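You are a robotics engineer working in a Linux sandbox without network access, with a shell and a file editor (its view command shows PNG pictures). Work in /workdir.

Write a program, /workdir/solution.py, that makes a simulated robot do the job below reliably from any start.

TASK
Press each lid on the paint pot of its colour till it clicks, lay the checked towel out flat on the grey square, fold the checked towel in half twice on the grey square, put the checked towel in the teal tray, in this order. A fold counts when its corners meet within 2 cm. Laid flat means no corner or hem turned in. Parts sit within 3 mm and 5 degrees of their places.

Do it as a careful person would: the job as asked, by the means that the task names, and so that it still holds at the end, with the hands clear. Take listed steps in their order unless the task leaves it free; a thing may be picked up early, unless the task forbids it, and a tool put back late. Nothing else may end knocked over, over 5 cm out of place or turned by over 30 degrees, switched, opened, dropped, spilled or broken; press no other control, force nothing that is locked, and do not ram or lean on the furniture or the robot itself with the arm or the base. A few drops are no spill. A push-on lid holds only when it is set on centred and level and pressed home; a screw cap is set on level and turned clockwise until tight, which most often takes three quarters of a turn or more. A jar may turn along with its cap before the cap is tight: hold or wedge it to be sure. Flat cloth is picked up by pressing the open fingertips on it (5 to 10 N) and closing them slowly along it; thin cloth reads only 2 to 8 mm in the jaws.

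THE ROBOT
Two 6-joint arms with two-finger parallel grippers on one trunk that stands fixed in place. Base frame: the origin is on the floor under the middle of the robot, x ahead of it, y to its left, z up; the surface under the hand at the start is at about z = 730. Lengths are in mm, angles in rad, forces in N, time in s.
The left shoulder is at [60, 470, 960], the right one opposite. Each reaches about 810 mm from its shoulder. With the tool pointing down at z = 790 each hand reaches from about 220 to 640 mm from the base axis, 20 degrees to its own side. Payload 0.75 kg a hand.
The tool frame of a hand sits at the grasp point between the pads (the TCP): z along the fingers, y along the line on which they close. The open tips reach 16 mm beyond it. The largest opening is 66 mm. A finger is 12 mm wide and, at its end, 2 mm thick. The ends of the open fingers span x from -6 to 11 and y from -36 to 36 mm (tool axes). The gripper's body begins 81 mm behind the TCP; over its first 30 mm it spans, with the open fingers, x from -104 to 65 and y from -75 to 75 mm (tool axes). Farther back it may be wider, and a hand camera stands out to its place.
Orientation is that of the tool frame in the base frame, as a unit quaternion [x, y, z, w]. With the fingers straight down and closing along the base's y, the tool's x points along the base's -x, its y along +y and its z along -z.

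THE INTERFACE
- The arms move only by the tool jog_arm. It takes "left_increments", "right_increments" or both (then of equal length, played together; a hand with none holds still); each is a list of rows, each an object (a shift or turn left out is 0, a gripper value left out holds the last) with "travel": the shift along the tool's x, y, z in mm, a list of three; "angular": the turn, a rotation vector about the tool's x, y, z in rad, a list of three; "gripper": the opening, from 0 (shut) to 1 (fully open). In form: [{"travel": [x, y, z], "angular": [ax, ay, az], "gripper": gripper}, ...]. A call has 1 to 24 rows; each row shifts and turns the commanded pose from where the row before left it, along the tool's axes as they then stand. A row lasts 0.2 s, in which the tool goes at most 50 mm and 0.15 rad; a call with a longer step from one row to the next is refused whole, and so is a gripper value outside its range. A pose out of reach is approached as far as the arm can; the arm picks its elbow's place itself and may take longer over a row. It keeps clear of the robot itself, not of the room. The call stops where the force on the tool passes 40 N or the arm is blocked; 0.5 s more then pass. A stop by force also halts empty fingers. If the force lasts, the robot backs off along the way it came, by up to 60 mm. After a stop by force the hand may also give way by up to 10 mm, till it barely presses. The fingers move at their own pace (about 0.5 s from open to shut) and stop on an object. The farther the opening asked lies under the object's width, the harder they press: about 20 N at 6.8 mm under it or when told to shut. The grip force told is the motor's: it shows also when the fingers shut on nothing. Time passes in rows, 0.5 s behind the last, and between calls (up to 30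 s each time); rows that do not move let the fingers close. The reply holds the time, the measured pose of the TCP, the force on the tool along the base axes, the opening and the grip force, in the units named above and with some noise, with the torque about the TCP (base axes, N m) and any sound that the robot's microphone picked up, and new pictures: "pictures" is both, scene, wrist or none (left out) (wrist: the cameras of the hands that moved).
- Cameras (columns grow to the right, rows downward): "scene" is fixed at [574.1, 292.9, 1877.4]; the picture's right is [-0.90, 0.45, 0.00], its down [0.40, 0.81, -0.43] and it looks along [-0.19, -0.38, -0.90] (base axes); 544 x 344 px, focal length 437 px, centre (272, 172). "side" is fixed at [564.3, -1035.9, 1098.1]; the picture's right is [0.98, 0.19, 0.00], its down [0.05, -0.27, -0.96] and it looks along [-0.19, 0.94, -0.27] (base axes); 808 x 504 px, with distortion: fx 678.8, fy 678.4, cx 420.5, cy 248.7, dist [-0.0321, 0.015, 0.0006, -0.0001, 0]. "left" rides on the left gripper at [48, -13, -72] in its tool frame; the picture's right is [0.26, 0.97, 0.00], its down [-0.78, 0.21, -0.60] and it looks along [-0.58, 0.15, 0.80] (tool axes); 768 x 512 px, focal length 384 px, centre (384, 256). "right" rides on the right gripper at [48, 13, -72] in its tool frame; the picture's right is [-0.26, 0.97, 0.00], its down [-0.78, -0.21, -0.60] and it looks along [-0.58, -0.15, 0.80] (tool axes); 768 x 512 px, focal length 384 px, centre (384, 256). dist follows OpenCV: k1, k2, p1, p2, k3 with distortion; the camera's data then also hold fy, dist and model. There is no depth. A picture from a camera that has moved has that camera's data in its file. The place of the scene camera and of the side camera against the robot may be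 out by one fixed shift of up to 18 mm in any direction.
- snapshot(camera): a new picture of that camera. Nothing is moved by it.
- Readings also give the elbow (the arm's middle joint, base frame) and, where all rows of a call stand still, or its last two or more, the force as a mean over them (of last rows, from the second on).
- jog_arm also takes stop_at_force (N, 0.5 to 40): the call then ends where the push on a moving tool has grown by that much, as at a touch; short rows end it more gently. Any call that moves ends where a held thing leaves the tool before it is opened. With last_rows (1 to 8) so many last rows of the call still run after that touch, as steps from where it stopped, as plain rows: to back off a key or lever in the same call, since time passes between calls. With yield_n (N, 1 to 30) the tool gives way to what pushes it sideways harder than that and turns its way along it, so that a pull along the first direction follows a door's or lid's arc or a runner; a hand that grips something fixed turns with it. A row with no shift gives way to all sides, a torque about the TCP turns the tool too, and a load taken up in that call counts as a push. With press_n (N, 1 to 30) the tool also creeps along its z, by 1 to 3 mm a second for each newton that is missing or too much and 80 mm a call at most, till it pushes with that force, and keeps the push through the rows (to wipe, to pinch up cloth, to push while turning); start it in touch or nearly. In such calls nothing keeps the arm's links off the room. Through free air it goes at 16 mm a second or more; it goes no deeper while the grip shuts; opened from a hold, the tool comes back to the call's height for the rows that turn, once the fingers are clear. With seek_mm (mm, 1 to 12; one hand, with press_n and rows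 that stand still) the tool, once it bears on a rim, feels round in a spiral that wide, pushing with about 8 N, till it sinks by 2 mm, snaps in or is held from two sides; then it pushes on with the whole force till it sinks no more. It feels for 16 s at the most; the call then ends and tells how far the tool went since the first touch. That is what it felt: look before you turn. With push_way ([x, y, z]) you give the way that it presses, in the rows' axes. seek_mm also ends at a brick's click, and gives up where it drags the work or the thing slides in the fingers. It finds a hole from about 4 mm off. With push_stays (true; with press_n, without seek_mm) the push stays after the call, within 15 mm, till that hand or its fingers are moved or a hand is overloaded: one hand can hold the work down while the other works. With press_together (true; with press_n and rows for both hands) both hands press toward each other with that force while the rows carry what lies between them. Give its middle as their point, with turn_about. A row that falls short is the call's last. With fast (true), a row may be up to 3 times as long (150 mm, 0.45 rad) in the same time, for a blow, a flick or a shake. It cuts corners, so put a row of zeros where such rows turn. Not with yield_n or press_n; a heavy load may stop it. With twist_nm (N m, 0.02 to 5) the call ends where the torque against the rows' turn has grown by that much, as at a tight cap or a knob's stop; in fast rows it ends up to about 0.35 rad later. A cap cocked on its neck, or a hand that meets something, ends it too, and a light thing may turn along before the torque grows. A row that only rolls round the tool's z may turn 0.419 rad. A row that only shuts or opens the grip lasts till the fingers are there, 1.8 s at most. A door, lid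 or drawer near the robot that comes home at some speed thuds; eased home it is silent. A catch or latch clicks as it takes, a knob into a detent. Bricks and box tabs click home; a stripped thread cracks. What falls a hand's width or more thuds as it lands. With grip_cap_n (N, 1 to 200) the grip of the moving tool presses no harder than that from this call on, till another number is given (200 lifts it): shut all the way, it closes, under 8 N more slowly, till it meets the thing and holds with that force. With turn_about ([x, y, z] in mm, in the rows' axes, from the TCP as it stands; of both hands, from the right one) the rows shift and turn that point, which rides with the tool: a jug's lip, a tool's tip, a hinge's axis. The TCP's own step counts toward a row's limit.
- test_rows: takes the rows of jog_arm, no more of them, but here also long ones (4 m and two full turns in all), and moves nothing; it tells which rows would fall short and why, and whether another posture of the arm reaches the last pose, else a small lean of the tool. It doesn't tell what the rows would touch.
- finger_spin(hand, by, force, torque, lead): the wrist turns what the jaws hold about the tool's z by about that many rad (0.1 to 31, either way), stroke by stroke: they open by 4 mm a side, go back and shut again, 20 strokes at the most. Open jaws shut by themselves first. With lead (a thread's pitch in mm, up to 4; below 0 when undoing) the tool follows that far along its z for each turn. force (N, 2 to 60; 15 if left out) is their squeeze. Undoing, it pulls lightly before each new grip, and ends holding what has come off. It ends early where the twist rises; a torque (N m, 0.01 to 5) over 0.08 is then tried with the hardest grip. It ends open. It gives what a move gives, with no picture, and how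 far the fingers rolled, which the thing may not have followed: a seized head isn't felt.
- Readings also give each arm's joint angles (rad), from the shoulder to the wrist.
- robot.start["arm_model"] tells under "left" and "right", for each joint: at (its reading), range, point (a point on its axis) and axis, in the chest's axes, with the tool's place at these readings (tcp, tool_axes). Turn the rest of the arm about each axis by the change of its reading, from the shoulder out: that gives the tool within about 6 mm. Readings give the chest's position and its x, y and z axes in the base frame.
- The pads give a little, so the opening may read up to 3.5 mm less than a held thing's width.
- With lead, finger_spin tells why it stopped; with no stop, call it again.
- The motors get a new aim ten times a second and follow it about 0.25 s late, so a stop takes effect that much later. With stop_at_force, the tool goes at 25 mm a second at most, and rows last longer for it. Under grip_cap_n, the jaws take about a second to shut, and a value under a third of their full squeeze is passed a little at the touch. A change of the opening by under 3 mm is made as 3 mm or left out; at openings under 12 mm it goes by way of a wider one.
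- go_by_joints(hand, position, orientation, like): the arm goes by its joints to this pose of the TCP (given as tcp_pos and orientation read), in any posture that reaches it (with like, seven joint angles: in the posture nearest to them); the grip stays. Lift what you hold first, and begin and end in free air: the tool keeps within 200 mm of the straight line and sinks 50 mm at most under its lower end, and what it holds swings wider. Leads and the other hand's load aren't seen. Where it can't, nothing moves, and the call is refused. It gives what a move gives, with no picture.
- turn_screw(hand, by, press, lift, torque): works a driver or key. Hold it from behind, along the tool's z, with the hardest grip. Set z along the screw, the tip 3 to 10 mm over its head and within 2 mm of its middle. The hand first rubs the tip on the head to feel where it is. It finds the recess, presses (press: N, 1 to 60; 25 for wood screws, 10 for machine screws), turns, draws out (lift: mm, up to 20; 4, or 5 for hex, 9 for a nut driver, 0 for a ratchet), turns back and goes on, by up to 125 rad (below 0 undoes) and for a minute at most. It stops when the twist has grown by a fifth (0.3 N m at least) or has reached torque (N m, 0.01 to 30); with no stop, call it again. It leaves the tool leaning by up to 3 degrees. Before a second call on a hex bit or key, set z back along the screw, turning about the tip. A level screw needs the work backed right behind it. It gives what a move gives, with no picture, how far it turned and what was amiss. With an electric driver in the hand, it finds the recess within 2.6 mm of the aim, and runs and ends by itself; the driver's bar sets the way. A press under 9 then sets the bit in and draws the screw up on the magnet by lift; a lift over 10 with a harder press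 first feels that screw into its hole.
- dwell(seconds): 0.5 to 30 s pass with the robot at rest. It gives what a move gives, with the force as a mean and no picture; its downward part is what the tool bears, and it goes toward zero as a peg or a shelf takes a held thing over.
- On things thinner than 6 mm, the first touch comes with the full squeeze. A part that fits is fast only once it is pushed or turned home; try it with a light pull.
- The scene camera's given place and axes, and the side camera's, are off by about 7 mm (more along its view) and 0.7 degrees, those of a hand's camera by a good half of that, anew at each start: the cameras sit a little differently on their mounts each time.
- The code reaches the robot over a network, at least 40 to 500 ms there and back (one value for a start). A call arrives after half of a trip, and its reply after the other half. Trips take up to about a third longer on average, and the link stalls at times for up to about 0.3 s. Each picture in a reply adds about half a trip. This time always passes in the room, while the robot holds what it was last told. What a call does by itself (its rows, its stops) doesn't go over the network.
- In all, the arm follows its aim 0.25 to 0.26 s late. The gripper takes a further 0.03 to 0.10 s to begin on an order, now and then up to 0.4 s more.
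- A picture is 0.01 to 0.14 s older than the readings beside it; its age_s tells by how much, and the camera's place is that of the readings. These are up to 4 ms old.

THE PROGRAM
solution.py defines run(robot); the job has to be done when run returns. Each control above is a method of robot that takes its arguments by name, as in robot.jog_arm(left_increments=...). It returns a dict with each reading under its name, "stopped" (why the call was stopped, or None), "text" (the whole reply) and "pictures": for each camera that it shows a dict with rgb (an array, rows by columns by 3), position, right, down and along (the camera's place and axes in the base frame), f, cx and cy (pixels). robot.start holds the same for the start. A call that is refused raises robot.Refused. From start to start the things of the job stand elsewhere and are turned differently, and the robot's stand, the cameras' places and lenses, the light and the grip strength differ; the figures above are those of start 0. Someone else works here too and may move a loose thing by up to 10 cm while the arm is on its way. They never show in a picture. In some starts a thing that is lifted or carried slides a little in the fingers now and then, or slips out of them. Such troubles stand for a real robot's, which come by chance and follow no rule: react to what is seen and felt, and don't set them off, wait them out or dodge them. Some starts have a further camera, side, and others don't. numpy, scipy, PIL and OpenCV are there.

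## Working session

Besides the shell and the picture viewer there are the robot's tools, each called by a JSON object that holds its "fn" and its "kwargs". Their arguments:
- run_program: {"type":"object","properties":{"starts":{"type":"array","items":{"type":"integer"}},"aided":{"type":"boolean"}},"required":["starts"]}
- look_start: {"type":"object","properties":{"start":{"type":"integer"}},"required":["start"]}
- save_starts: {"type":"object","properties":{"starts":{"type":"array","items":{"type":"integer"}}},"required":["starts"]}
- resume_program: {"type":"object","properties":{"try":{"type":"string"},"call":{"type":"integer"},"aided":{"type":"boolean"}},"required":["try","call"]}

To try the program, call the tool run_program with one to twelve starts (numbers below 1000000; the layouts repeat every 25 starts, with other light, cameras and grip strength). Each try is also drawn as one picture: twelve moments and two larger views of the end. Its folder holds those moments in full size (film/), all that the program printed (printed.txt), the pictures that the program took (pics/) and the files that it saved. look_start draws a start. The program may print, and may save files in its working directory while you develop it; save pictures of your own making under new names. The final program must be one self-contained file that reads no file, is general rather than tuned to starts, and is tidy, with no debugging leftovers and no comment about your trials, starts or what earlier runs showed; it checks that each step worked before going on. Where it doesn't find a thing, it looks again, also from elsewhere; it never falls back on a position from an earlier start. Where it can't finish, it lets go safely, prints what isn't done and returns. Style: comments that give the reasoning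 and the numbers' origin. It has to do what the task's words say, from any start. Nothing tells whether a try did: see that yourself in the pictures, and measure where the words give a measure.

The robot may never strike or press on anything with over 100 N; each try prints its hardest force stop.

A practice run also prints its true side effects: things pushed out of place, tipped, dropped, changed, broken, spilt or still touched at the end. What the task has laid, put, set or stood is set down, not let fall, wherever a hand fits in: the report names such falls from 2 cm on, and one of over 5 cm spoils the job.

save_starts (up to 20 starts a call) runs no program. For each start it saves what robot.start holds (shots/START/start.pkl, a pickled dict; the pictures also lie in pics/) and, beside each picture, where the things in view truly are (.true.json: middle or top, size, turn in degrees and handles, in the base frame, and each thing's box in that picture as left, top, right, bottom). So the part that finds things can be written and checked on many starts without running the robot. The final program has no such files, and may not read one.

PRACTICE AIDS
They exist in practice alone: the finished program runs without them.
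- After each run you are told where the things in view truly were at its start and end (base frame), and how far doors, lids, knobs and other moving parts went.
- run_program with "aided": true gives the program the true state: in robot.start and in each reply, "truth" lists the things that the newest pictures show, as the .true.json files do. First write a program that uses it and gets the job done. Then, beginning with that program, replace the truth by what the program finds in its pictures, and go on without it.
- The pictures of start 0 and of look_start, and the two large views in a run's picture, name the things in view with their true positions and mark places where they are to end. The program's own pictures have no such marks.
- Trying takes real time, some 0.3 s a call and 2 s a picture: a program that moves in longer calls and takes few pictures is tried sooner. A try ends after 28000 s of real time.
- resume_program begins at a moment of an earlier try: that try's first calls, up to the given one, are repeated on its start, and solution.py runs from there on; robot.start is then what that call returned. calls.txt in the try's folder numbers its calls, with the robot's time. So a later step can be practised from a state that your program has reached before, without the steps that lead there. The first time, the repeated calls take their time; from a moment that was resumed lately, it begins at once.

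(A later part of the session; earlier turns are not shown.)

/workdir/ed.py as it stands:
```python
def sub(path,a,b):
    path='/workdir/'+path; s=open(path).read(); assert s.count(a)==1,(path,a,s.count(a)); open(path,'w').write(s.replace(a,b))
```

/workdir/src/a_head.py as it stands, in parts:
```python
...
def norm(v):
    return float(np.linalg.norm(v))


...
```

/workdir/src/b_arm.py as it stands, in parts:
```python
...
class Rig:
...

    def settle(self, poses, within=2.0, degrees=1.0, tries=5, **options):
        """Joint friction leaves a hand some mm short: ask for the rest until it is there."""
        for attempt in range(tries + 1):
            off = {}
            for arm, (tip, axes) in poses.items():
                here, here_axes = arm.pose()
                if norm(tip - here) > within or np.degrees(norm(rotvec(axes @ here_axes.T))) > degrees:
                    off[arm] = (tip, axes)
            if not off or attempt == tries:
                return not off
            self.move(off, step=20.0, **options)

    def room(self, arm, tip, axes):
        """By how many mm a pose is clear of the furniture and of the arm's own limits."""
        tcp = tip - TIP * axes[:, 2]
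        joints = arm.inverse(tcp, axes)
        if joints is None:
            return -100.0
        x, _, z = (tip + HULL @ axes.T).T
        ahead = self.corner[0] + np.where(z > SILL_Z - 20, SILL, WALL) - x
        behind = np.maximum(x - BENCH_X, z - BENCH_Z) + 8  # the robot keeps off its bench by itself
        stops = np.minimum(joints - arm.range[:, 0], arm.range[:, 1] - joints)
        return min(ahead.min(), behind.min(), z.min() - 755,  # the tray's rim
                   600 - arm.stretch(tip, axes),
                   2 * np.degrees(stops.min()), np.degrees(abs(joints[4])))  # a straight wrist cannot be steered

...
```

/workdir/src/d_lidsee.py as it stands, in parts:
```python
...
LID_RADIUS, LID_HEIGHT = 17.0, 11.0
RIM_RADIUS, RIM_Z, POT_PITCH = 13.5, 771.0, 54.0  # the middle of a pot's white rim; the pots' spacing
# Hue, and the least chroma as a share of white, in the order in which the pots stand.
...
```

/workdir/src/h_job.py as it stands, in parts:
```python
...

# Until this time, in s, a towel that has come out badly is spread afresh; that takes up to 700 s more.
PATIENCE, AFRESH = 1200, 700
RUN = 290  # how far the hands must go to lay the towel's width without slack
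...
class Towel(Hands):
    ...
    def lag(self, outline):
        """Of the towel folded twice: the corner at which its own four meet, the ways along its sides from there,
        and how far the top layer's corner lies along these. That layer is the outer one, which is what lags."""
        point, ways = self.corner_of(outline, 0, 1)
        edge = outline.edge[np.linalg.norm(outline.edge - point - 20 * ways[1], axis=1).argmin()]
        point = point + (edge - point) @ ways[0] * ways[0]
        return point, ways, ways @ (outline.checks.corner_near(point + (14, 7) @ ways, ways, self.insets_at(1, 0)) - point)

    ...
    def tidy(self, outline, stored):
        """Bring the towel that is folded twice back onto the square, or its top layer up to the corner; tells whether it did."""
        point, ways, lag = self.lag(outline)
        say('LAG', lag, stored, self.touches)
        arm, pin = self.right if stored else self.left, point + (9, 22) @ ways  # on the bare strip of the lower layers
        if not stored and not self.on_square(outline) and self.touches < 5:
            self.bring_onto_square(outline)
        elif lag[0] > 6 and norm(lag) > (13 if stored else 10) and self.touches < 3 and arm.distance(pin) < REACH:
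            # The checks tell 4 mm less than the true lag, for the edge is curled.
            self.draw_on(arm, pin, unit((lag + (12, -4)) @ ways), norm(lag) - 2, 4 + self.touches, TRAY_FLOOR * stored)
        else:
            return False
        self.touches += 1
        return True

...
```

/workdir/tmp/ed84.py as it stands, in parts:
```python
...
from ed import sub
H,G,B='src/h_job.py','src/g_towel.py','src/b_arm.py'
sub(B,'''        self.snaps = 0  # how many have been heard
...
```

```bash
cd /workdir; cp -r src src_old8; python3 - <<'E'
from ed import sub
import re
sub('src/h_job.py','elif lag[0] > 6 and norm(lag) > (13 if stored else 10) and self.touches < 3','elif lag[0] > 10 and self.touches < 3')
sub('src/d_lidsee.py',"RIM_RADIUS, RIM_Z, POT_PITCH = 13.5, 771.0, 54.0  # the middle of a pot's white rim; the pots' spacing","RIM_RADIUS, RIM_Z = 13.5, 771.0  # the middle of a pot's white rim")
s=open('src/b_arm.py').read(); a=s.index('    def settle('); b=s.index('    def room('); open('src/b_arm.py','w').write(s[:a]+s[b:])
sub('src/h_job.py','''# Until this time, in s, a towel that has come out badly is spread afresh; that takes up to 700 s more.
''','''# Until this time, in s, a towel that has come out badly is spread afresh; and the time then left to finish it.
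''')
E
python3 strip.py; awk 'length>121{print FILENAME": "FNR": "$0}' src/*.py | grep -v "say(" | cut -c1-200
```

```text
unused globals []
unused attrs []
long [(1833, 132), (1838, 126), (1857, 126), (1884, 126), (1896, 126), (1980, 127), (2033, 127), (2039, 126), (2050, 130), (2055, 127), (2190, 129)]
2257 lines
src/f_clothsee.py: 175:             hems = [self.edge[(abs((self.edge - corner) @ way - 85) < 40) & (abs((self.edge - corner) @ across(way)) < 30)]
src/f_clothsee2.py: 101:                 end = corner.hem[-1] + way * (TOWEL[1] - norm(corner.hem[0] - corner.point) - PITCH * (len(corner.hem) - 1))
src/f_clothsee2.py: 133:         """Where the checks put the top layer's corner, given its hems' ways and margins and a point within half a pitch."""
src/g_towel.py: 181:         """Press the open fingertips on the cloth and draw it along; pressed layers slide as one. Gives how far it went."""
src/g_towel.py: 205:         """Draw the towel along from just inside its leading edge, straight ahead of its middle so that it does not turn."""
src/h_job.py: 172:         return point, ways, ways @ (outline.checks.corner_near(point + (14, 7) @ ways, ways, self.insets_at(1, 0)) - point)
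src/h_job.py: 192:         """Drag the towel by the least that brings point within the right hand's reach, but not onto the tray or off the counter."""
src/h_job.py: 197:         self.drag(outline, shifts[(np.linalg.norm(shifts, axis=1) + 3 * np.maximum(faults, 0).sum(0)).argmin()].astype(float))
src/h_job.py: 216:                       max(200, corner[0] - 35) - np.minimum(starts, starts + gap * side)[:, 0],  # the cloth hangs clear of it
src/h_job.py: 243:         """One move towards a flat towel: pull it straight if it is nearly so, lay it by a hem if one shows, else bare one."""
src/h_job.py: 257:         elif diagonals and 0.8 < norm(diagonals[0][1].point - diagonals[0][0].point) / norm(TOWEL) < 0.985 and self.pulls < 4:
src/h_job.py: 343:         # The flaps hang side by side, and the one nearer the robot ends on top. Which that is depends on the face that was up.
src/h_job.py: 370:             # From the grip, the far end of the long hem lies 360 mm off and that of the short one 245; less with creases.
src/h_job.py: 399:         """Hang the towel from both ends of a long hem and lay it out, with the same face up as the hem has now or turned over.
src/h_job.py: 405:         if not (self.lift(120) and self.carry({self.right: 90, self.left: -90}, [(140, 75, 300)], min(self.gap() - 10, 290))):
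src/h_job.py: 417:         """Lay the towel towards the robot and drop the strip past the counter's edge: drawn back over that, it comes out flat."""
src/h_job.py: 423:         # The other hem hangs 220 low under the hands, and a little lower between them. The tilt keeps the hands off the bench.
src/h_job.py: 501:         """Raise a pleat along way on the towel's middle line near point, aiming by the stripes; gives the hand's axes."""
src/h_job.py: 550:             self.rig.move({arm: [(arm.tip + (-22, 0, rise), arm.pose()[1]) for rise in (2, 16)] for arm in ways}, step=12)
src/h_job.py: 564:         # It ends as far inside the one end as it began inside the other, and 5 mm on: the outer layer has the longer bend.
src/h_job.py: 566:         arc = [(*(start + share * (end - start)), height) for share, height in ((0.15, 80), (0.5, 140), (0.8, 90), (1, 22))]
src/h_job.py: 573:         """Bring the towel that is folded twice back onto the square, or its top layer up to the corner; tells whether it did."""
```

```bash
cd /workdir; python3 strip.py 920,200; grep -n "PATIENCE" solution.py; grep -nE "say\(|debug|truth|open\(|pickle" solution.py; python3 -c "import solution; print('ok')"; cp solution.py tried_final.py
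```

```text
unused globals []
unused attrs []
long [(1833, 132), (1838, 126), (1857, 126), (1884, 126), (1896, 126), (1980, 127), (2033, 127), (2039, 126), (2050, 130), (2055, 127), (2190, 129)]
2257 lines
1653:PATIENCE, AFRESH = 920, 200
1689:        while self.rig.time < PATIENCE + AFRESH:
1699:        late = self.rig.time > PATIENCE
176:    """One arm's kinematics, and the errors that lie between its readings and the truth."""
ok
```

{"fn": "run_program", "kwargs": {"starts": [205,206,207,208,209,210,211,212,213,214], "aided": false}}

```text
start 205: the program ran to its end; ended at 1143 s after 559 calls; force stops 0; side effects: none; picture: runs/085_start205/film.png
truly, at the start (base frame, mm): four-pot paint set middle [348.0, -509.0, 750.0], turned -90.0 degrees; blue paint lid middle [296.0, -439.0, 735.0], turned 49.0 degrees; yellow paint lid middle [639.0, -464.0, 735.0], turned -133.0 degrees; purple paint lid middle [258.0, -296.0, 735.0], turned -173.0 degrees; orange paint lid middle [450.0, -329.0, 735.0], turned -91.0 degrees; checked towel middle [313.0, -244.0, 750.0], its own corners [[232.0, -110.0, 737.0], [254.0, -179.0, 731.0], [419.0, -340.0, 731.0], [367.0, -208.0, 773.0]], 24% lying open; grey square top [480.0, 195.0, 730.0], turned -90.0 degrees; towel tray top [622.0, -260.0, 734.0], turned -90.0 degrees
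truly, at the end (base frame, mm): four-pot paint set middle [342.0, -507.0, 750.0], turned -90.0 degrees; blue paint lid middle [261.0, -506.0, 769.0], turned 31.0 degrees; yellow paint lid middle [315.0, -507.0, 769.0], turned -7.0 degrees; purple paint lid middle [369.0, -507.0, 769.0], turned 166.0 degrees; orange paint lid middle [423.0, -507.0, 769.0], turned -107.0 degrees; checked towel middle [438.0, 141.0, 736.0], its own corners [[349.0, 273.0, 738.0], [436.0, 273.0, 732.0], [313.0, 10.0, 744.0], [475.0, -80.0, 735.0]], 49% lying open; grey square top [480.0, 195.0, 730.0], turned -90.0 degrees; towel tray top [622.0, -260.0, 734.0], turned -90.0 degrees; yellow t-shirt middle [447.0, 599.0, 782.0], its own corners (two of the hem, then the upper outer ends) [[544.0, 630.0, 779.0], [541.0, 565.0, 785.0], [475.0, 543.0, 780.0], [469.0, 655.0, 780.0]], the middle of its top edge [546.0, 600.0, 777.0], 27% lying open; folded yellow t-shirt middle [465.0, 593.0, 760.0], turned -89.0 degrees; folded yellow t-shirt middle [460.0, 597.0, 740.0], turned -91.0 degrees; teal tray middle [622.0, -260.0, 742.0], turned -90.0 degrees
truly, parts that move: second window handle turns from 0 (shut) to 90 (open) degrees: 0 at the start, 0 to 0 on the way, 0 at the end
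Stopped, since the towel does not come out neatly. Not done: lay the towel flat; fold it in half; fold it again; put it in the tray.

start 206: the program ran to its end; ended at 1187 s after 660 calls; force stops 0; side effects: none; picture: runs/085_start206/film.png
truly, at the start (base frame, mm): four-pot paint set middle [458.0, -522.0, 750.0], turned -89.0 degrees; blue paint lid middle [498.0, -460.0, 735.0], turned -101.0 degrees; yellow paint lid middle [463.0, -347.0, 735.0], turned 48.0 degrees; purple paint lid middle [410.0, -448.0, 735.0], turned 61.0 degrees; orange paint lid middle [272.0, -488.0, 735.0], turned -144.0 degrees; checked towel middle [341.0, -246.0, 751.0], its own corners [[289.0, -119.0, 760.0], [258.0, -179.0, 731.0], [451.0, -332.0, 737.0], [458.0, -240.0, 731.0]], 23% lying open; grey square top [480.0, 195.0, 730.0], turned -90.0 degrees; towel tray top [622.0, -260.0, 734.0], turned -90.0 degrees; teal tray middle [622.0, -260.0, 742.0], turned -90.0 degrees
truly, at the end (base frame, mm): four-pot paint set middle [459.0, -522.0, 750.0], turned -89.0 degrees; blue paint lid middle [378.0, -523.0, 769.0], turned -67.0 degrees; yellow paint lid middle [432.0, -523.0, 769.0], turned 37.0 degrees; purple paint lid middle [486.0, -522.0, 769.0], turned 50.0 degrees; orange paint lid middle [540.0, -521.0, 769.0], turned -146.0 degrees; checked towel middle [386.0, 142.0, 732.0], its own corners [[543.0, 319.0, 731.0], [268.0, 330.0, 731.0], [216.0, -12.0, 743.0], [478.0, -65.0, 737.0]], 93% lying open; grey square top [480.0, 195.0, 730.0], turned -90.0 degrees; towel tray top [622.0, -260.0, 734.0], turned -90.0 degrees; yellow t-shirt middle [447.0, 599.0, 782.0], its own corners (two of the hem, then the upper outer ends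) [[544.0, 630.0, 779.0], [541.0, 565.0, 785.0], [475.0, 543.0, 780.0], [469.0, 655.0, 780.0]], the middle of its top edge [546.0, 600.0, 777.0], 27% lying open; folded yellow t-shirt middle [465.0, 593.0, 760.0], turned -89.0 degrees; folded yellow t-shirt middle [460.0, 597.0, 740.0], turned -91.0 degrees; teal tray middle [622.0, -260.0, 742.0], turned -90.0 degrees
truly, parts that move: second window handle turns from 0 (shut) to 90 (open) degrees: 0 at the start, 0 to 0 on the way, 0 at the end
Stopped, since the towel does not come out neatly. Not done: lay the towel flat; fold it in half; fold it again; put it in the tray.

start 207: the program ran to its end; ended at 1214 s after 553 calls; force stops 0; side effects: none; picture: runs/085_start207/film.png
truly, at the start (base frame, mm): four-pot paint set middle [353.0, -509.0, 750.0], turned 84.0 degrees; blue paint lid middle [451.0, -340.0, 735.0], turned -171.0 degrees; yellow paint lid middle [591.0, -421.0, 735.0], turned -179.0 degrees; purple paint lid middle [278.0, -368.0, 735.0], turned -104.0 degrees; orange paint lid middle [537.0, -446.0, 735.0], turned -166.0 degrees; checked towel middle [414.0, -204.0, 753.0], its own corners [[381.0, -91.0, 735.0], [340.0, -146.0, 731.0], [488.0, -338.0, 746.0], [411.0, -164.0, 755.0]], 21% lying open; grey square top [480.0, 195.0, 730.0], turned -90.0 degrees; towel tray top [604.0, -170.0, 734.0], turned -86.0 degrees; teal tray middle [604.0, -170.0, 742.0], turned -86.0 degrees
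truly, at the end (base frame, mm): four-pot paint set middle [345.0, -505.0, 750.0], turned 83.0 degrees; blue paint lid middle [425.0, -514.0, 769.0], turned 164.0 degrees; yellow paint lid middle [372.0, -508.0, 769.0], turned 108.0 degrees; purple paint lid middle [318.0, -502.0, 769.0], turned -136.0 degrees; orange paint lid middle [264.0, -496.0, 769.0], turned -175.0 degrees; checked towel middle [344.0, 192.0, 733.0], its own corners [[408.0, 391.0, 738.0], [407.0, 387.0, 735.0], [401.0, -10.0, 731.0], [404.0, -5.0, 739.0]], 51% lying open; grey square top [480.0, 195.0, 730.0], turned -90.0 degrees; towel tray top [604.0, -170.0, 734.0], turned -86.0 degrees; yellow t-shirt middle [447.0, 599.0, 782.0], its own corners (two of the hem, then the upper outer ends) [[544.0, 630.0, 779.0], [541.0, 565.0, 785.0], [475.0, 543.0, 780.0], [469.0, 655.0, 780.0]], the middle of its top edge [546.0, 600.0, 777.0], 27% lying open; folded yellow t-shirt middle [465.0, 593.0, 760.0], turned -89.0 degrees; folded yellow t-shirt middle [460.0, 597.0, 740.0], turned -91.0 degrees
truly, parts that move: second window handle turns from 0 (shut) to 90 (open) degrees: 0 at the start, 0 to 0 on the way, 0 at the end
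Stopped, since the towel does not come out neatly. Not done: fold it in half; fold it again; put it in the tray.

start 208: the program ran to its end; ended at 869 s after 456 calls; force stops 0; side effects: none; picture: runs/085_start208/film.png
truly, at the start (base frame, mm): four-pot paint set middle [543.0, -447.0, 750.0], turned -88.0 degrees; blue paint lid middle [339.0, -496.0, 735.0], turned 86.0 degrees; yellow paint lid middle [502.0, -310.0, 735.0], turned 79.0 degrees; purple paint lid middle [357.0, -427.0, 735.0], turned -39.0 degrees; orange paint lid middle [508.0, -377.0, 735.0], turned 49.0 degrees; checked towel middle [386.0, -189.0, 748.0], its own corners [[302.0, -46.0, 733.0], [334.0, -117.0, 731.0], [462.0, -287.0, 731.0], [511.0, -155.0, 735.0]], 31% lying open; grey square top [530.0, 245.0, 730.0], turned -90.0 degrees; towel tray top [669.0, -221.0, 734.0], turned -91.0 degrees
truly, at the end (base frame, mm): four-pot paint set middle [554.0, -447.0, 750.0], turned -88.0 degrees; blue paint lid middle [473.0, -450.0, 769.0], turned -175.0 degrees; yellow paint lid middle [527.0, -448.0, 769.0], turned 122.0 degrees; purple paint lid middle [581.0, -447.0, 769.0], turned -45.0 degrees; orange paint lid middle [635.0, -445.0, 769.0], turned -170.0 degrees; checked towel middle [674.0, -221.0, 740.0], its own corners [[740.0, -315.0, 751.0], [744.0, -296.0, 764.0], [741.0, -305.0, 735.0], [740.0, -306.0, 741.0]], 26% lying open; grey square top [530.0, 245.0, 730.0], turned -90.0 degrees; towel tray top [669.0, -221.0, 734.0], turned -91.0 degrees; yellow t-shirt middle [497.0, 649.0, 782.0], its own corners (two of the hem, then the upper outer ends) [[594.0, 680.0, 779.0], [591.0, 615.0, 785.0], [525.0, 593.0, 780.0], [519.0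, 705.0, 780.0]], the middle of its top edge [596.0, 650.0, 777.0], 27% lying open; folded yellow t-shirt middle [515.0, 643.0, 760.0], turned -89.0 degrees; folded yellow t-shirt middle [510.0, 647.0, 740.0], turned -91.0 degrees; teal tray middle [669.0, -221.0, 742.0], turned -91.0 degrees
Done: the lids are on, and the towel lies folded in the tray.

start 209: the program ran to its end; ended at 402 s after 183 calls; force stops 0; side effects: none; picture: runs/085_start209/film.png
truly, at the start (base frame, mm): four-pot paint set middle [421.0, -487.0, 750.0], turned -93.0 degrees; blue paint lid middle [268.0, -423.0, 735.0], turned 26.0 degrees; yellow paint lid middle [251.0, -360.0, 735.0], turned 175.0 degrees; purple paint lid middle [319.0, -336.0, 735.0], turned 146.0 degrees; orange paint lid middle [365.0, -410.0, 735.0], turned -167.0 degrees; checked towel middle [384.0, -224.0, 750.0], its own corners [[333.0, -113.0, 731.0], [300.0, -173.0, 731.0], [474.0, -338.0, 737.0], [407.0, -223.0, 787.0]], 23% lying open; grey square top [480.0, 195.0, 730.0], turned -90.0 degrees; towel tray top [600.0, -249.0, 734.0], turned -82.0 degrees; teal tray middle [600.0, -249.0, 742.0], turned -82.0 degrees
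truly, at the end (base frame, mm): four-pot paint set middle [423.0, -484.0, 750.0], turned -94.0 degrees; blue paint lid middle [342.0, -478.0, 769.0], turned 10.0 degrees; yellow paint lid middle [396.0, -482.0, 769.0], turned 172.0 degrees; purple paint lid middle [478.0, -491.0, 761.0], turned 58.0 degrees; orange paint lid middle [365.0, -410.0, 735.0], turned -167.0 degrees; checked towel middle [365.0, 274.0, 742.0], its own corners [[315.0, 69.0, 731.0], [342.0, 122.0, 731.0], [274.0, 431.0, 731.0], [297.0, 398.0, 738.0]], 42% lying open; grey square top [480.0, 195.0, 730.0], turned -90.0 degrees; towel tray top [600.0, -249.0, 734.0], turned -82.0 degrees; yellow t-shirt middle [447.0, 599.0, 782.0], its own corners (two of the hem, then the upper outer ends) [[544.0, 630.0, 779.0], [541.0, 565.0, 785.0], [475.0, 543.0, 780.0], [469.0, 655.0, 780.0]], the middle of its top edge [546.0, 600.0, 777.0], 27% lying open; folded yellow t-shirt middle [465.0, 593.0, 760.0], turned -89.0 degrees; folded yellow t-shirt middle [460.0, 597.0, 740.0], turned -91.0 degrees; teal tray middle [600.0, -249.0, 742.0], turned -82.0 degrees
Stopped, since the purple lid is not on its pot. Not done: press on the purple lid; press on the orange lid; lay the towel flat; fold it in half; fold it again; put it in the tray.

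start 210: the program ran to its end; ended at 834 s after 417 calls; force stops 0; side effects: none; picture: runs/085_start210/film.png
truly, at the start (base frame, mm): four-pot paint set middle [419.0, -454.0, 750.0], turned -86.0 degrees; blue paint lid middle [527.0, -332.0, 735.0], turned -1.0 degrees; yellow paint lid middle [389.0, -341.0, 735.0], turned 159.0 degrees; purple paint lid middle [334.0, -259.0, 735.0], turned -144.0 degrees; orange paint lid middle [523.0, -382.0, 735.0], turned 4.0 degrees; checked towel middle [383.0, -191.0, 749.0], its own corners [[332.0, -56.0, 741.0], [319.0, -140.0, 731.0], [478.0, -301.0, 734.0], [396.0, -160.0, 753.0]], 22% lying open; grey square top [530.0, 245.0, 730.0], turned -90.0 degrees; towel tray top [671.0, -240.0, 734.0], turned -89.0 degrees
truly, at the end (base frame, mm): four-pot paint set middle [421.0, -454.0, 750.0], turned -86.0 degrees; blue paint lid middle [340.0, -460.0, 769.0], turned -45.0 degrees; yellow paint lid middle [394.0, -456.0, 769.0], turned 140.0 degrees; purple paint lid middle [448.0, -452.0, 769.0], turned -179.0 degrees; orange paint lid middle [501.0, -448.0, 769.0], turned -19.0 degrees; checked towel middle [678.0, -225.0, 738.0], its own corners [[739.0, -309.0, 753.0], [739.0, -321.0, 741.0], [743.0, -323.0, 738.0], [741.0, -307.0, 735.0]], 27% lying open; grey square top [530.0, 245.0, 730.0], turned -90.0 degrees; towel tray top [671.0, -240.0, 734.0], turned -89.0 degrees; yellow t-shirt middle [497.0, 649.0, 782.0], its own corners (two of the hem, then the upper outer ends) [[594.0, 680.0, 779.0], [591.0, 616.0, 785.0], [525.0, 594.0, 780.0], [518.0, 705.0, 780.0]], the middle of its top edge [596.0, 650.0, 777.0], 27% lying open; folded yellow t-shirt middle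 [515.0, 643.0, 760.0], turned -89.0 degrees; folded yellow t-shirt middle [510.0, 647.0, 740.0], turned -91.0 degrees; teal tray middle [671.0, -240.0, 742.0], turned -89.0 degrees
truly, parts that move: second window handle turns from 0 (shut) to 90 (open) degrees: 0 at the start, 0 to 0 on the way, 0 at the end
Done: the lids are on, and the towel lies folded in the tray.

start 211: the program ran to its end; ended at 1142 s after 600 calls; force stops 0; side effects: none; picture: runs/085_start211/film.png
truly, at the start (base frame, mm): four-pot paint set middle [382.0, -507.0, 750.0], turned -86.0 degrees; blue paint lid middle [253.0, -437.0, 735.0], turned 173.0 degrees; yellow paint lid middle [389.0, -409.0, 735.0], turned 127.0 degrees; purple paint lid middle [298.0, -349.0, 735.0], turned 119.0 degrees; orange paint lid middle [610.0, -441.0, 735.0], turned -178.0 degrees; checked towel middle [339.0, -234.0, 748.0], its own corners [[287.0, -127.0, 736.0], [255.0, -200.0, 731.0], [449.0, -299.0, 731.0], [423.0, -146.0, 736.0]], 28% lying open; grey square top [480.0, 195.0, 730.0], turned -90.0 degrees; towel tray top [620.0, -223.0, 734.0], turned -90.0 degrees; teal tray middle [620.0, -223.0, 742.0], turned -90.0 degrees
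truly, at the end (base frame, mm): four-pot paint set middle [376.0, -502.0, 750.0], turned -86.0 degrees; blue paint lid middle [295.0, -507.0, 769.0], turned 153.0 degrees; yellow paint lid middle [349.0, -504.0, 769.0], turned 109.0 degrees; purple paint lid middle [403.0, -501.0, 769.0], turned 87.0 degrees; orange paint lid middle [457.0, -497.0, 769.0], turned 54.0 degrees; checked towel middle [454.0, 177.0, 736.0], its own corners [[307.0, 256.0, 738.0], [515.0, 378.0, 742.0], [327.0, 102.0, 731.0], [508.0, -52.0, 740.0]], 55% lying open; grey square top [480.0, 195.0, 730.0], turned -90.0 degrees; towel tray top [620.0, -223.0, 734.0], turned -90.0 degrees; yellow t-shirt middle [447.0, 599.0, 782.0], its own corners (two of the hem, then the upper outer ends) [[544.0, 630.0, 779.0], [541.0, 565.0, 785.0], [475.0, 543.0, 780.0], [469.0, 655.0, 780.0]], the middle of its top edge [546.0, 600.0, 777.0], 27% lying open; folded yellow t-shirt middle [465.0, 593.0, 760.0], turned -89.0 degrees; folded yellow t-shirt middle [460.0, 597.0, 740.0], turned -91.0 degrees
truly, parts that move: second window handle turns from 0 (shut) to 90 (open) degrees: 0 at the start, 0 to 0 on the way, 0 at the end
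Stopped, since the towel does not come out neatly. Not done: lay the towel flat; fold it in half; fold it again; put it in the tray.

start 212: the program ran to its end; ended at 1175 s after 609 calls; force stops 0; side effects: none; picture: runs/085_start212/film.png
truly, at the start (base frame, mm): four-pot paint set middle [407.0, -412.0, 750.0], turned -93.0 degrees; blue paint lid middle [276.0, -254.0, 735.0], turned -167.0 degrees; yellow paint lid middle [587.0, -374.0, 735.0], turned 3.0 degrees; purple paint lid middle [265.0, -330.0, 735.0], turned -83.0 degrees; orange paint lid middle [390.0, -330.0, 735.0], turned 174.0 degrees; checked towel middle [397.0, -138.0, 749.0], its own corners [[312.0, -3.0, 731.0], [325.0, -77.0, 731.0], [477.0, -234.0, 766.0], [524.0, -145.0, 735.0]], 26% lying open; grey square top [480.0, 295.0, 730.0], turned -90.0 degrees; towel tray top [600.0, -104.0, 734.0], turned -93.0 degrees; teal tray middle [600.0, -104.0, 742.0], turned -93.0 degrees
truly, at the end (base frame, mm): four-pot paint set middle [420.0, -408.0, 750.0], turned -93.0 degrees; blue paint lid middle [339.0, -404.0, 769.0], turned 161.0 degrees; yellow paint lid middle [393.0, -407.0, 769.0], turned -41.0 degrees; purple paint lid middle [447.0, -410.0, 769.0], turned -108.0 degrees; orange paint lid middle [501.0, -413.0, 769.0], turned 158.0 degrees; checked towel middle [487.0, 285.0, 739.0], its own corners [[378.0, 340.0, 731.0], [545.0, 504.0, 731.0], [364.0, 189.0, 732.0], [439.0, 83.0, 731.0]], 41% lying open; grey square top [480.0, 295.0, 730.0], turned -90.0 degrees; towel tray top [600.0, -104.0, 734.0], turned -93.0 degrees; yellow t-shirt middle [447.0, 699.0, 782.0], its own corners (two of the hem, then the upper outer ends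) [[544.0, 730.0, 779.0], [541.0, 666.0, 785.0], [475.0, 644.0, 780.0], [468.0, 755.0, 780.0]], the middle of its top edge [546.0, 700.0, 777.0], 27% lying open; folded yellow t-shirt middle [465.0, 693.0, 760.0], turned -89.0 degrees; folded yellow t-shirt middle [460.0, 697.0, 740.0], turned -91.0 degrees
truly, parts that move: second window handle turns from 0 (shut) to 90 (open) degrees: 0 at the start, 0 to 0 on the way, 0 at the end
Stopped, since the towel does not come out neatly. Not done: lay the towel flat; fold it in half; fold it again; put it in the tray.

start 213: the program ran to its end; ended at 1131 s after 572 calls; force stops 0; side effects: none; picture: runs/085_start213/film.png
truly, at the start (base frame, mm): four-pot paint set middle [421.0, -418.0, 750.0], turned -88.0 degrees; blue paint lid middle [459.0, -291.0, 735.0], turned -7.0 degrees; yellow paint lid middle [304.0, -247.0, 735.0], turned 174.0 degrees; purple paint lid middle [307.0, -343.0, 735.0], turned 60.0 degrees; orange paint lid middle [552.0, -345.0, 735.0], turned -22.0 degrees; checked towel middle [318.0, -117.0, 746.0], its own corners [[282.0, 12.0, 753.0], [252.0, -64.0, 731.0], [397.0, -210.0, 731.0], [433.0, -87.0, 737.0]], 27% lying open; grey square top [480.0, 295.0, 730.0], turned -90.0 degrees; towel tray top [611.0, -136.0, 734.0], turned -88.0 degrees; teal tray middle [611.0, -136.0, 742.0], turned -88.0 degrees
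truly, at the end (base frame, mm): four-pot paint set middle [425.0, -420.0, 750.0], turned -87.0 degrees; blue paint lid middle [344.0, -424.0, 769.0], turned -22.0 degrees; yellow paint lid middle [398.0, -422.0, 769.0], turned 125.0 degrees; purple paint lid middle [452.0, -419.0, 769.0], turned 40.0 degrees; orange paint lid middle [506.0, -417.0, 769.0], turned -29.0 degrees; checked towel middle [344.0, 143.0, 736.0], its own corners [[375.0, 70.0, 760.0], [381.0, 48.0, 738.0], [409.0, 45.0, 739.0], [406.0, 46.0, 737.0]], 26% lying open; grey square top [480.0, 295.0, 730.0], turned -90.0 degrees; towel tray top [611.0, -136.0, 734.0], turned -88.0 degrees; yellow t-shirt middle [447.0, 699.0, 782.0], its own corners (two of the hem, then the upper outer ends) [[544.0, 730.0, 779.0], [541.0, 666.0, 785.0], [475.0, 644.0, 780.0], [468.0, 755.0, 780.0]], the middle of its top edge [546.0, 700.0, 777.0], 27% lying open; folded yellow t-shirt middle [465.0, 693.0, 760.0], turned -89.0 degrees; folded yellow t-shirt middle [460.0, 697.0, 740.0], turned -91.0 degrees; teal tray middle [611.0, -136.0, 742.0], turned -88.0 degrees
Stopped, since the towel does not come out neatly. Not done: fold it again; put it in the tray.

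start 214: the program ran to its end; ended at 1099 s after 556 calls; force stops 0; side effects: none; picture: runs/085_start214/film.png
truly, at the start (base frame, mm): four-pot paint set middle [411.0, -523.0, 750.0], turned -87.0 degrees; blue paint lid middle [469.0, -427.0, 735.0], turned 21.0 degrees; yellow paint lid middle [356.0, -430.0, 735.0], turned -168.0 degrees; purple paint lid middle [290.0, -451.0, 735.0], turned -146.0 degrees; orange paint lid middle [586.0, -454.0, 735.0], turned 126.0 degrees; checked towel middle [315.0, -229.0, 753.0], its own corners [[273.0, -120.0, 731.0], [234.0, -178.0, 734.0], [425.0, -334.0, 735.0], [308.0, -215.0, 749.0]], 20% lying open; grey square top [480.0, 195.0, 730.0], turned -90.0 degrees; towel tray top [588.0, -218.0, 734.0], turned -95.0 degrees; teal tray middle [588.0, -218.0, 742.0], turned -95.0 degrees
truly, at the end (base frame, mm): four-pot paint set middle [417.0, -527.0, 750.0], turned -86.0 degrees; blue paint lid middle [337.0, -533.0, 769.0], turned -6.0 degrees; yellow paint lid middle [391.0, -529.0, 769.0], turned 175.0 degrees; purple paint lid middle [444.0, -525.0, 769.0], turned -158.0 degrees; orange paint lid middle [498.0, -522.0, 769.0], turned 73.0 degrees; checked towel middle [584.0, -205.0, 741.0], its own corners [[668.0, -284.0, 744.0], [669.0, -286.0, 735.0], [660.0, -297.0, 738.0], [646.0, -283.0, 735.0]], 26% lying open; grey square top [480.0, 195.0, 730.0], turned -90.0 degrees; towel tray top [588.0, -218.0, 734.0], turned -95.0 degrees; yellow t-shirt middle [447.0, 599.0, 782.0], its own corners (two of the hem, then the upper outer ends) [[544.0, 630.0, 779.0], [541.0, 566.0, 785.0], [475.0, 544.0, 780.0], [468.0, 655.0, 780.0]], the middle of its top edge [546.0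, 600.0, 777.0], 27% lying open; folded yellow t-shirt middle [465.0, 593.0, 760.0], turned -89.0 degrees; folded yellow t-shirt middle [460.0, 597.0, 740.0], turned -91.0 degrees; teal tray middle [588.0, -218.0, 742.0], turned -95.0 degrees
Done: the lids are on, and the towel lies folded in the tray.
```

```bash
cd /workdir; ls runs/085_start209 runs/085_start209/pics | tr '\n' ' ' | cut -c1-3000; echo; cat runs/085_start209/calls.txt | tr '\n' ';' | sed 's/ s jog_arm//g' | cut -c1-2500; cat runs/085_start209/pics/$(ls runs/085_start209/pics | grep json | tail -1)
```

```text
runs/085_start209: calls.txt film film.png pics printed.txt solution.py  runs/085_start209/pics: 000_left.json 000_left.png 000_right.json 000_right.png 000_scene.json 000_scene.png 000_side.json 000_side.png 002_left.json 002_left.png 005_left.json 005_left.png 008_left.json 008_left.png 011_left.json 011_left.png 013_left.json 013_left.png 016_right.json 016_right.png 018_right.json 018_right.png 022_right.json 022_right.png 024_right.json 024_right.png 027_right.json 027_right.png 030_right.json 030_right.png 032_right.json 032_right.png 036_right.json 036_right.png 043_right.json 043_right.png 052_right.json 052_right.png 066_right.json 066_right.png 069_right.json 069_right.png 072_right.json 072_right.png 079_right.json 079_right.png 092_right.json 092_right.png 095_right.json 095_right.png 102_right.json 102_right.png 116_right.json 116_right.png 120_right.json 120_right.png 122_right.json 122_right.png 125_right.json 125_right.png 127_scene.json 127_scene.png 129_left.json 129_left.png 132_right.json 132_right.png 149_left.json 149_left.png 151_left.json 151_left.png 154_left.json 154_left.png 175_right.json 175_right.png 177_right.json 177_right.png 179_right.json 179_right.png 182_right.json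 182_right.png 186_right.json 186_right.png 188_right.json 188_right.png 191_right.json 191_right.png 193_right.json 193_right.png 197_right.json 197_right.png 200_right.json 200_right.png 202_right.json 202_right.png 204_right.json 204_right.png 211_right.json 211_right.png 213_right.json 213_right.png 215_right.json 215_right.png 217_right.json 217_right.png 

1 3.4;2 4.4;3 7.8;4 8.9;5 14.3;6 15.4;7 21.6;8 22.6;9 25.1;10 26.1;11 29.6;12 30.6;13 34.4;14 35.4;15 41.1;16 42.2;17 46.0;18 47.1;19 49.1;20 50.1;21 56.2;22 57.3;23 60.6;24 61.6;25 67.1;26 68.1;27 71.4;28 72.7;29 73.8;30 75.1;31 77.5;32 78.5;33 81.2;34 82.7;35 83.7;36 84.7;37 86.2;38 87.8;39 88.8;40 91.5;41 92.9;42 93.9;43 95.0;44 96.4;45 98.6;46 100.6;47 101.6;48 102.8;49 104.3;50 105.3;51 109.8;52 110.8;53 115.6;54 116.6;55 120.1;56 121.4;57 122.6;58 123.9;59 127.0;60 128.0;61 130.6;62 132.0;63 133.0;64 134.1;65 136.4;66 138.4;67 140.4;68 141.4;69 142.7;70 144.1;71 145.1;72 148.6;73 149.7;74 153.0;75 154.4;76 155.6;77 157.3;78 160.4;79 161.4;80 163.9;81 165.3;82 166.6;83 167.6;84 169.6;85 171.6;86 173.7;87 175.7;88 176.7;89 177.9;90 179.6;91 180.6;92 183.3;93 186.7;94 187.7;95 192.4;96 193.4;97 196.9;98 197.9;99 202.1;100 202.4 s snapshot;101 205.5;102 206.5;103 209.9;104 213.0;105 214.0;106 216.0;107 218.2;108 219.4;109 221.1;110 224.1;111 225.3;112 227.3;113 230.2;114 235.2;115 237.3;116 239.1;117 243.4;118 246.4;119 247.5;120 249.5;121 250.5;122 253.5;123 254.5;124 261.9;125 263.8;126 265.0;127 266.6;128 269.1;129 270.3;130 272.5;131 277.0;132 278.8;133 282.9;134 286.0;135 287.7;136 288.9;137 290.5;138 292.3;139 293.6;140 297.0;141 298.0;142 302.8;143 303.9;144 307.5;145 308.6;146 313.6;147 314.7;148 318.3;149 319.3;150 322.1;151 323.2;152 328.1;153 329.1;154 332.6;155 333.6;156 338.8;157 339.9;158 343.3;159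 344.4;160 347.0;161 348.0;162 352.9;163 353.9;164 357.4;165 358.4;166 362.8;167 363.9;168 367.6;169 368.8;170 370.3;171 371.3;172 376.0;173 377.0;174 381.8;175 382.8;176 386.4;177 387.4;178 392.7;179 393.7;180 397.4;181 398.4;182 399.4;183 402.1;
{"position": [451.2, -526.4, 871.2], "right": [-0.6434, 0.7643, 0.0438], "down": [0.6296, 0.4956, 0.5983], "along": [0.4356, 0.4125, -0.8001], "f": 383.7, "cx": 384.0, "cy": 256.0, "age_s": 0.028}
```

View /workdir/runs/085_start209/film.png

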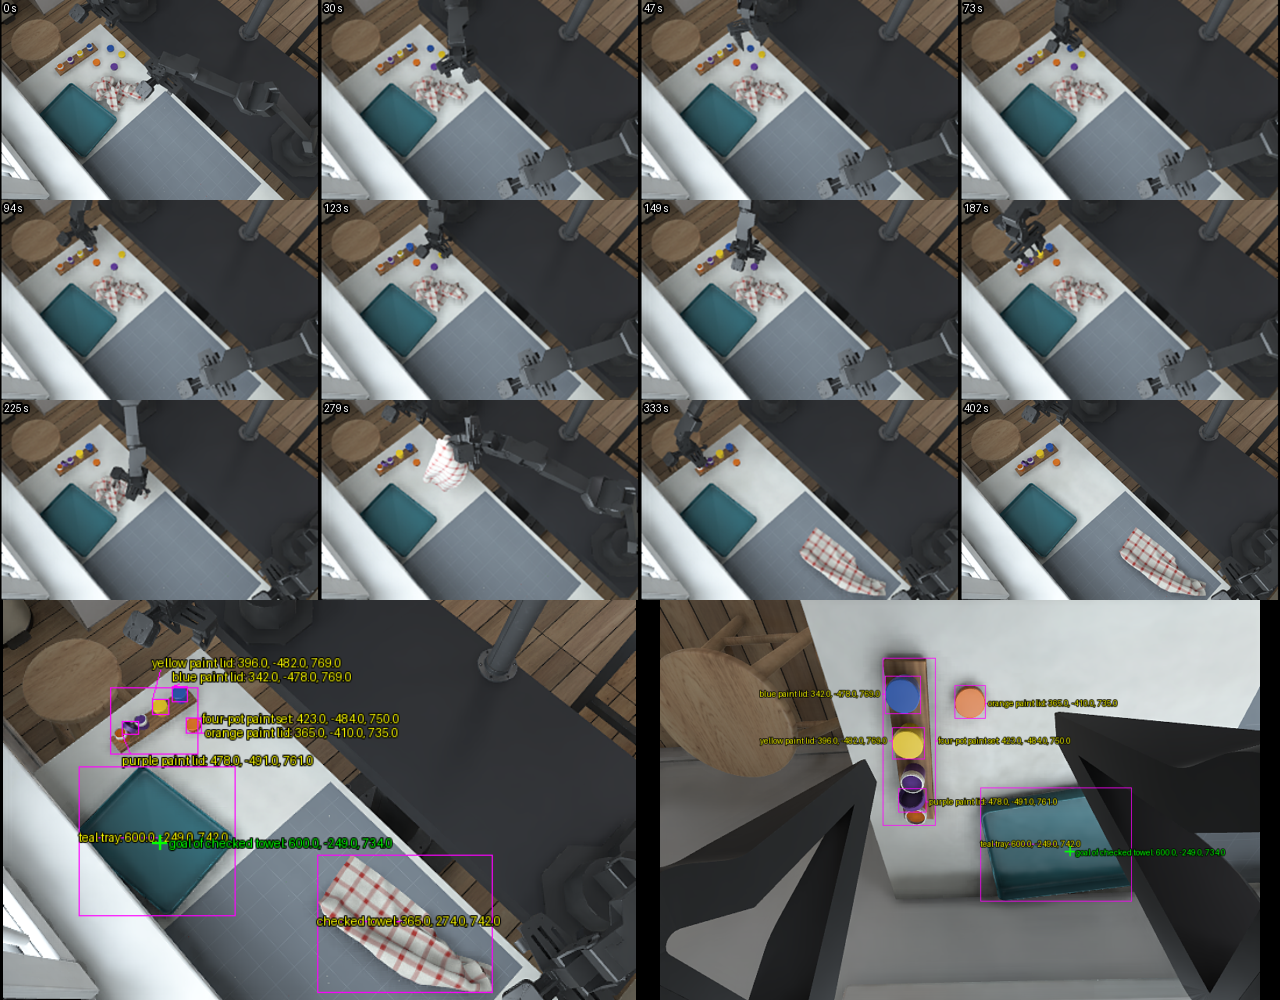

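```bash
cd /workdir; cat > tmp/sheet85.py <<'E'
import sys,glob,cv2,numpy as np,os
def sheet(files,cols,scale,out):
    ims=[]
    for f in files:
        im=cv2.resize(cv2.imread(f),(int(768*scale),int(512*scale)),interpolation=cv2.INTER_AREA); cv2.putText(im,os.path.basename(f)[:-4],(3,14),0,0.5,(0,255,255),1); ims.append(im)
    while len(ims)%cols: ims.append(np.zeros_like(ims[0]))
    cv2.imwrite(out,np.vstack([np.hstack(ims[i:i+cols]) for i in range(0,len(ims),cols)]))
if __name__=='__main__':
    s,a,b,cols,scale=sys.argv[1:6]
    fs=[f for f in sorted(glob.glob(f'runs/085_start{s}/pics/*.png')) if int(a)<=int(os.path.basename(f).split('_')[0])<=int(b) and 'scene' not in f and 'side' not in f]
    sheet(fs,int(cols),float(scale),f'tmp/s{s}.png'); print(len(fs))
E
python3 tmp/sheet85.py 209 92 125 3 0.6; for s in 205 206 207 211 212 213; do python3 tmp/sheet85.py $s 150 999 12 0.21; done
```

```text
7
58
83
69
70
71
68
```

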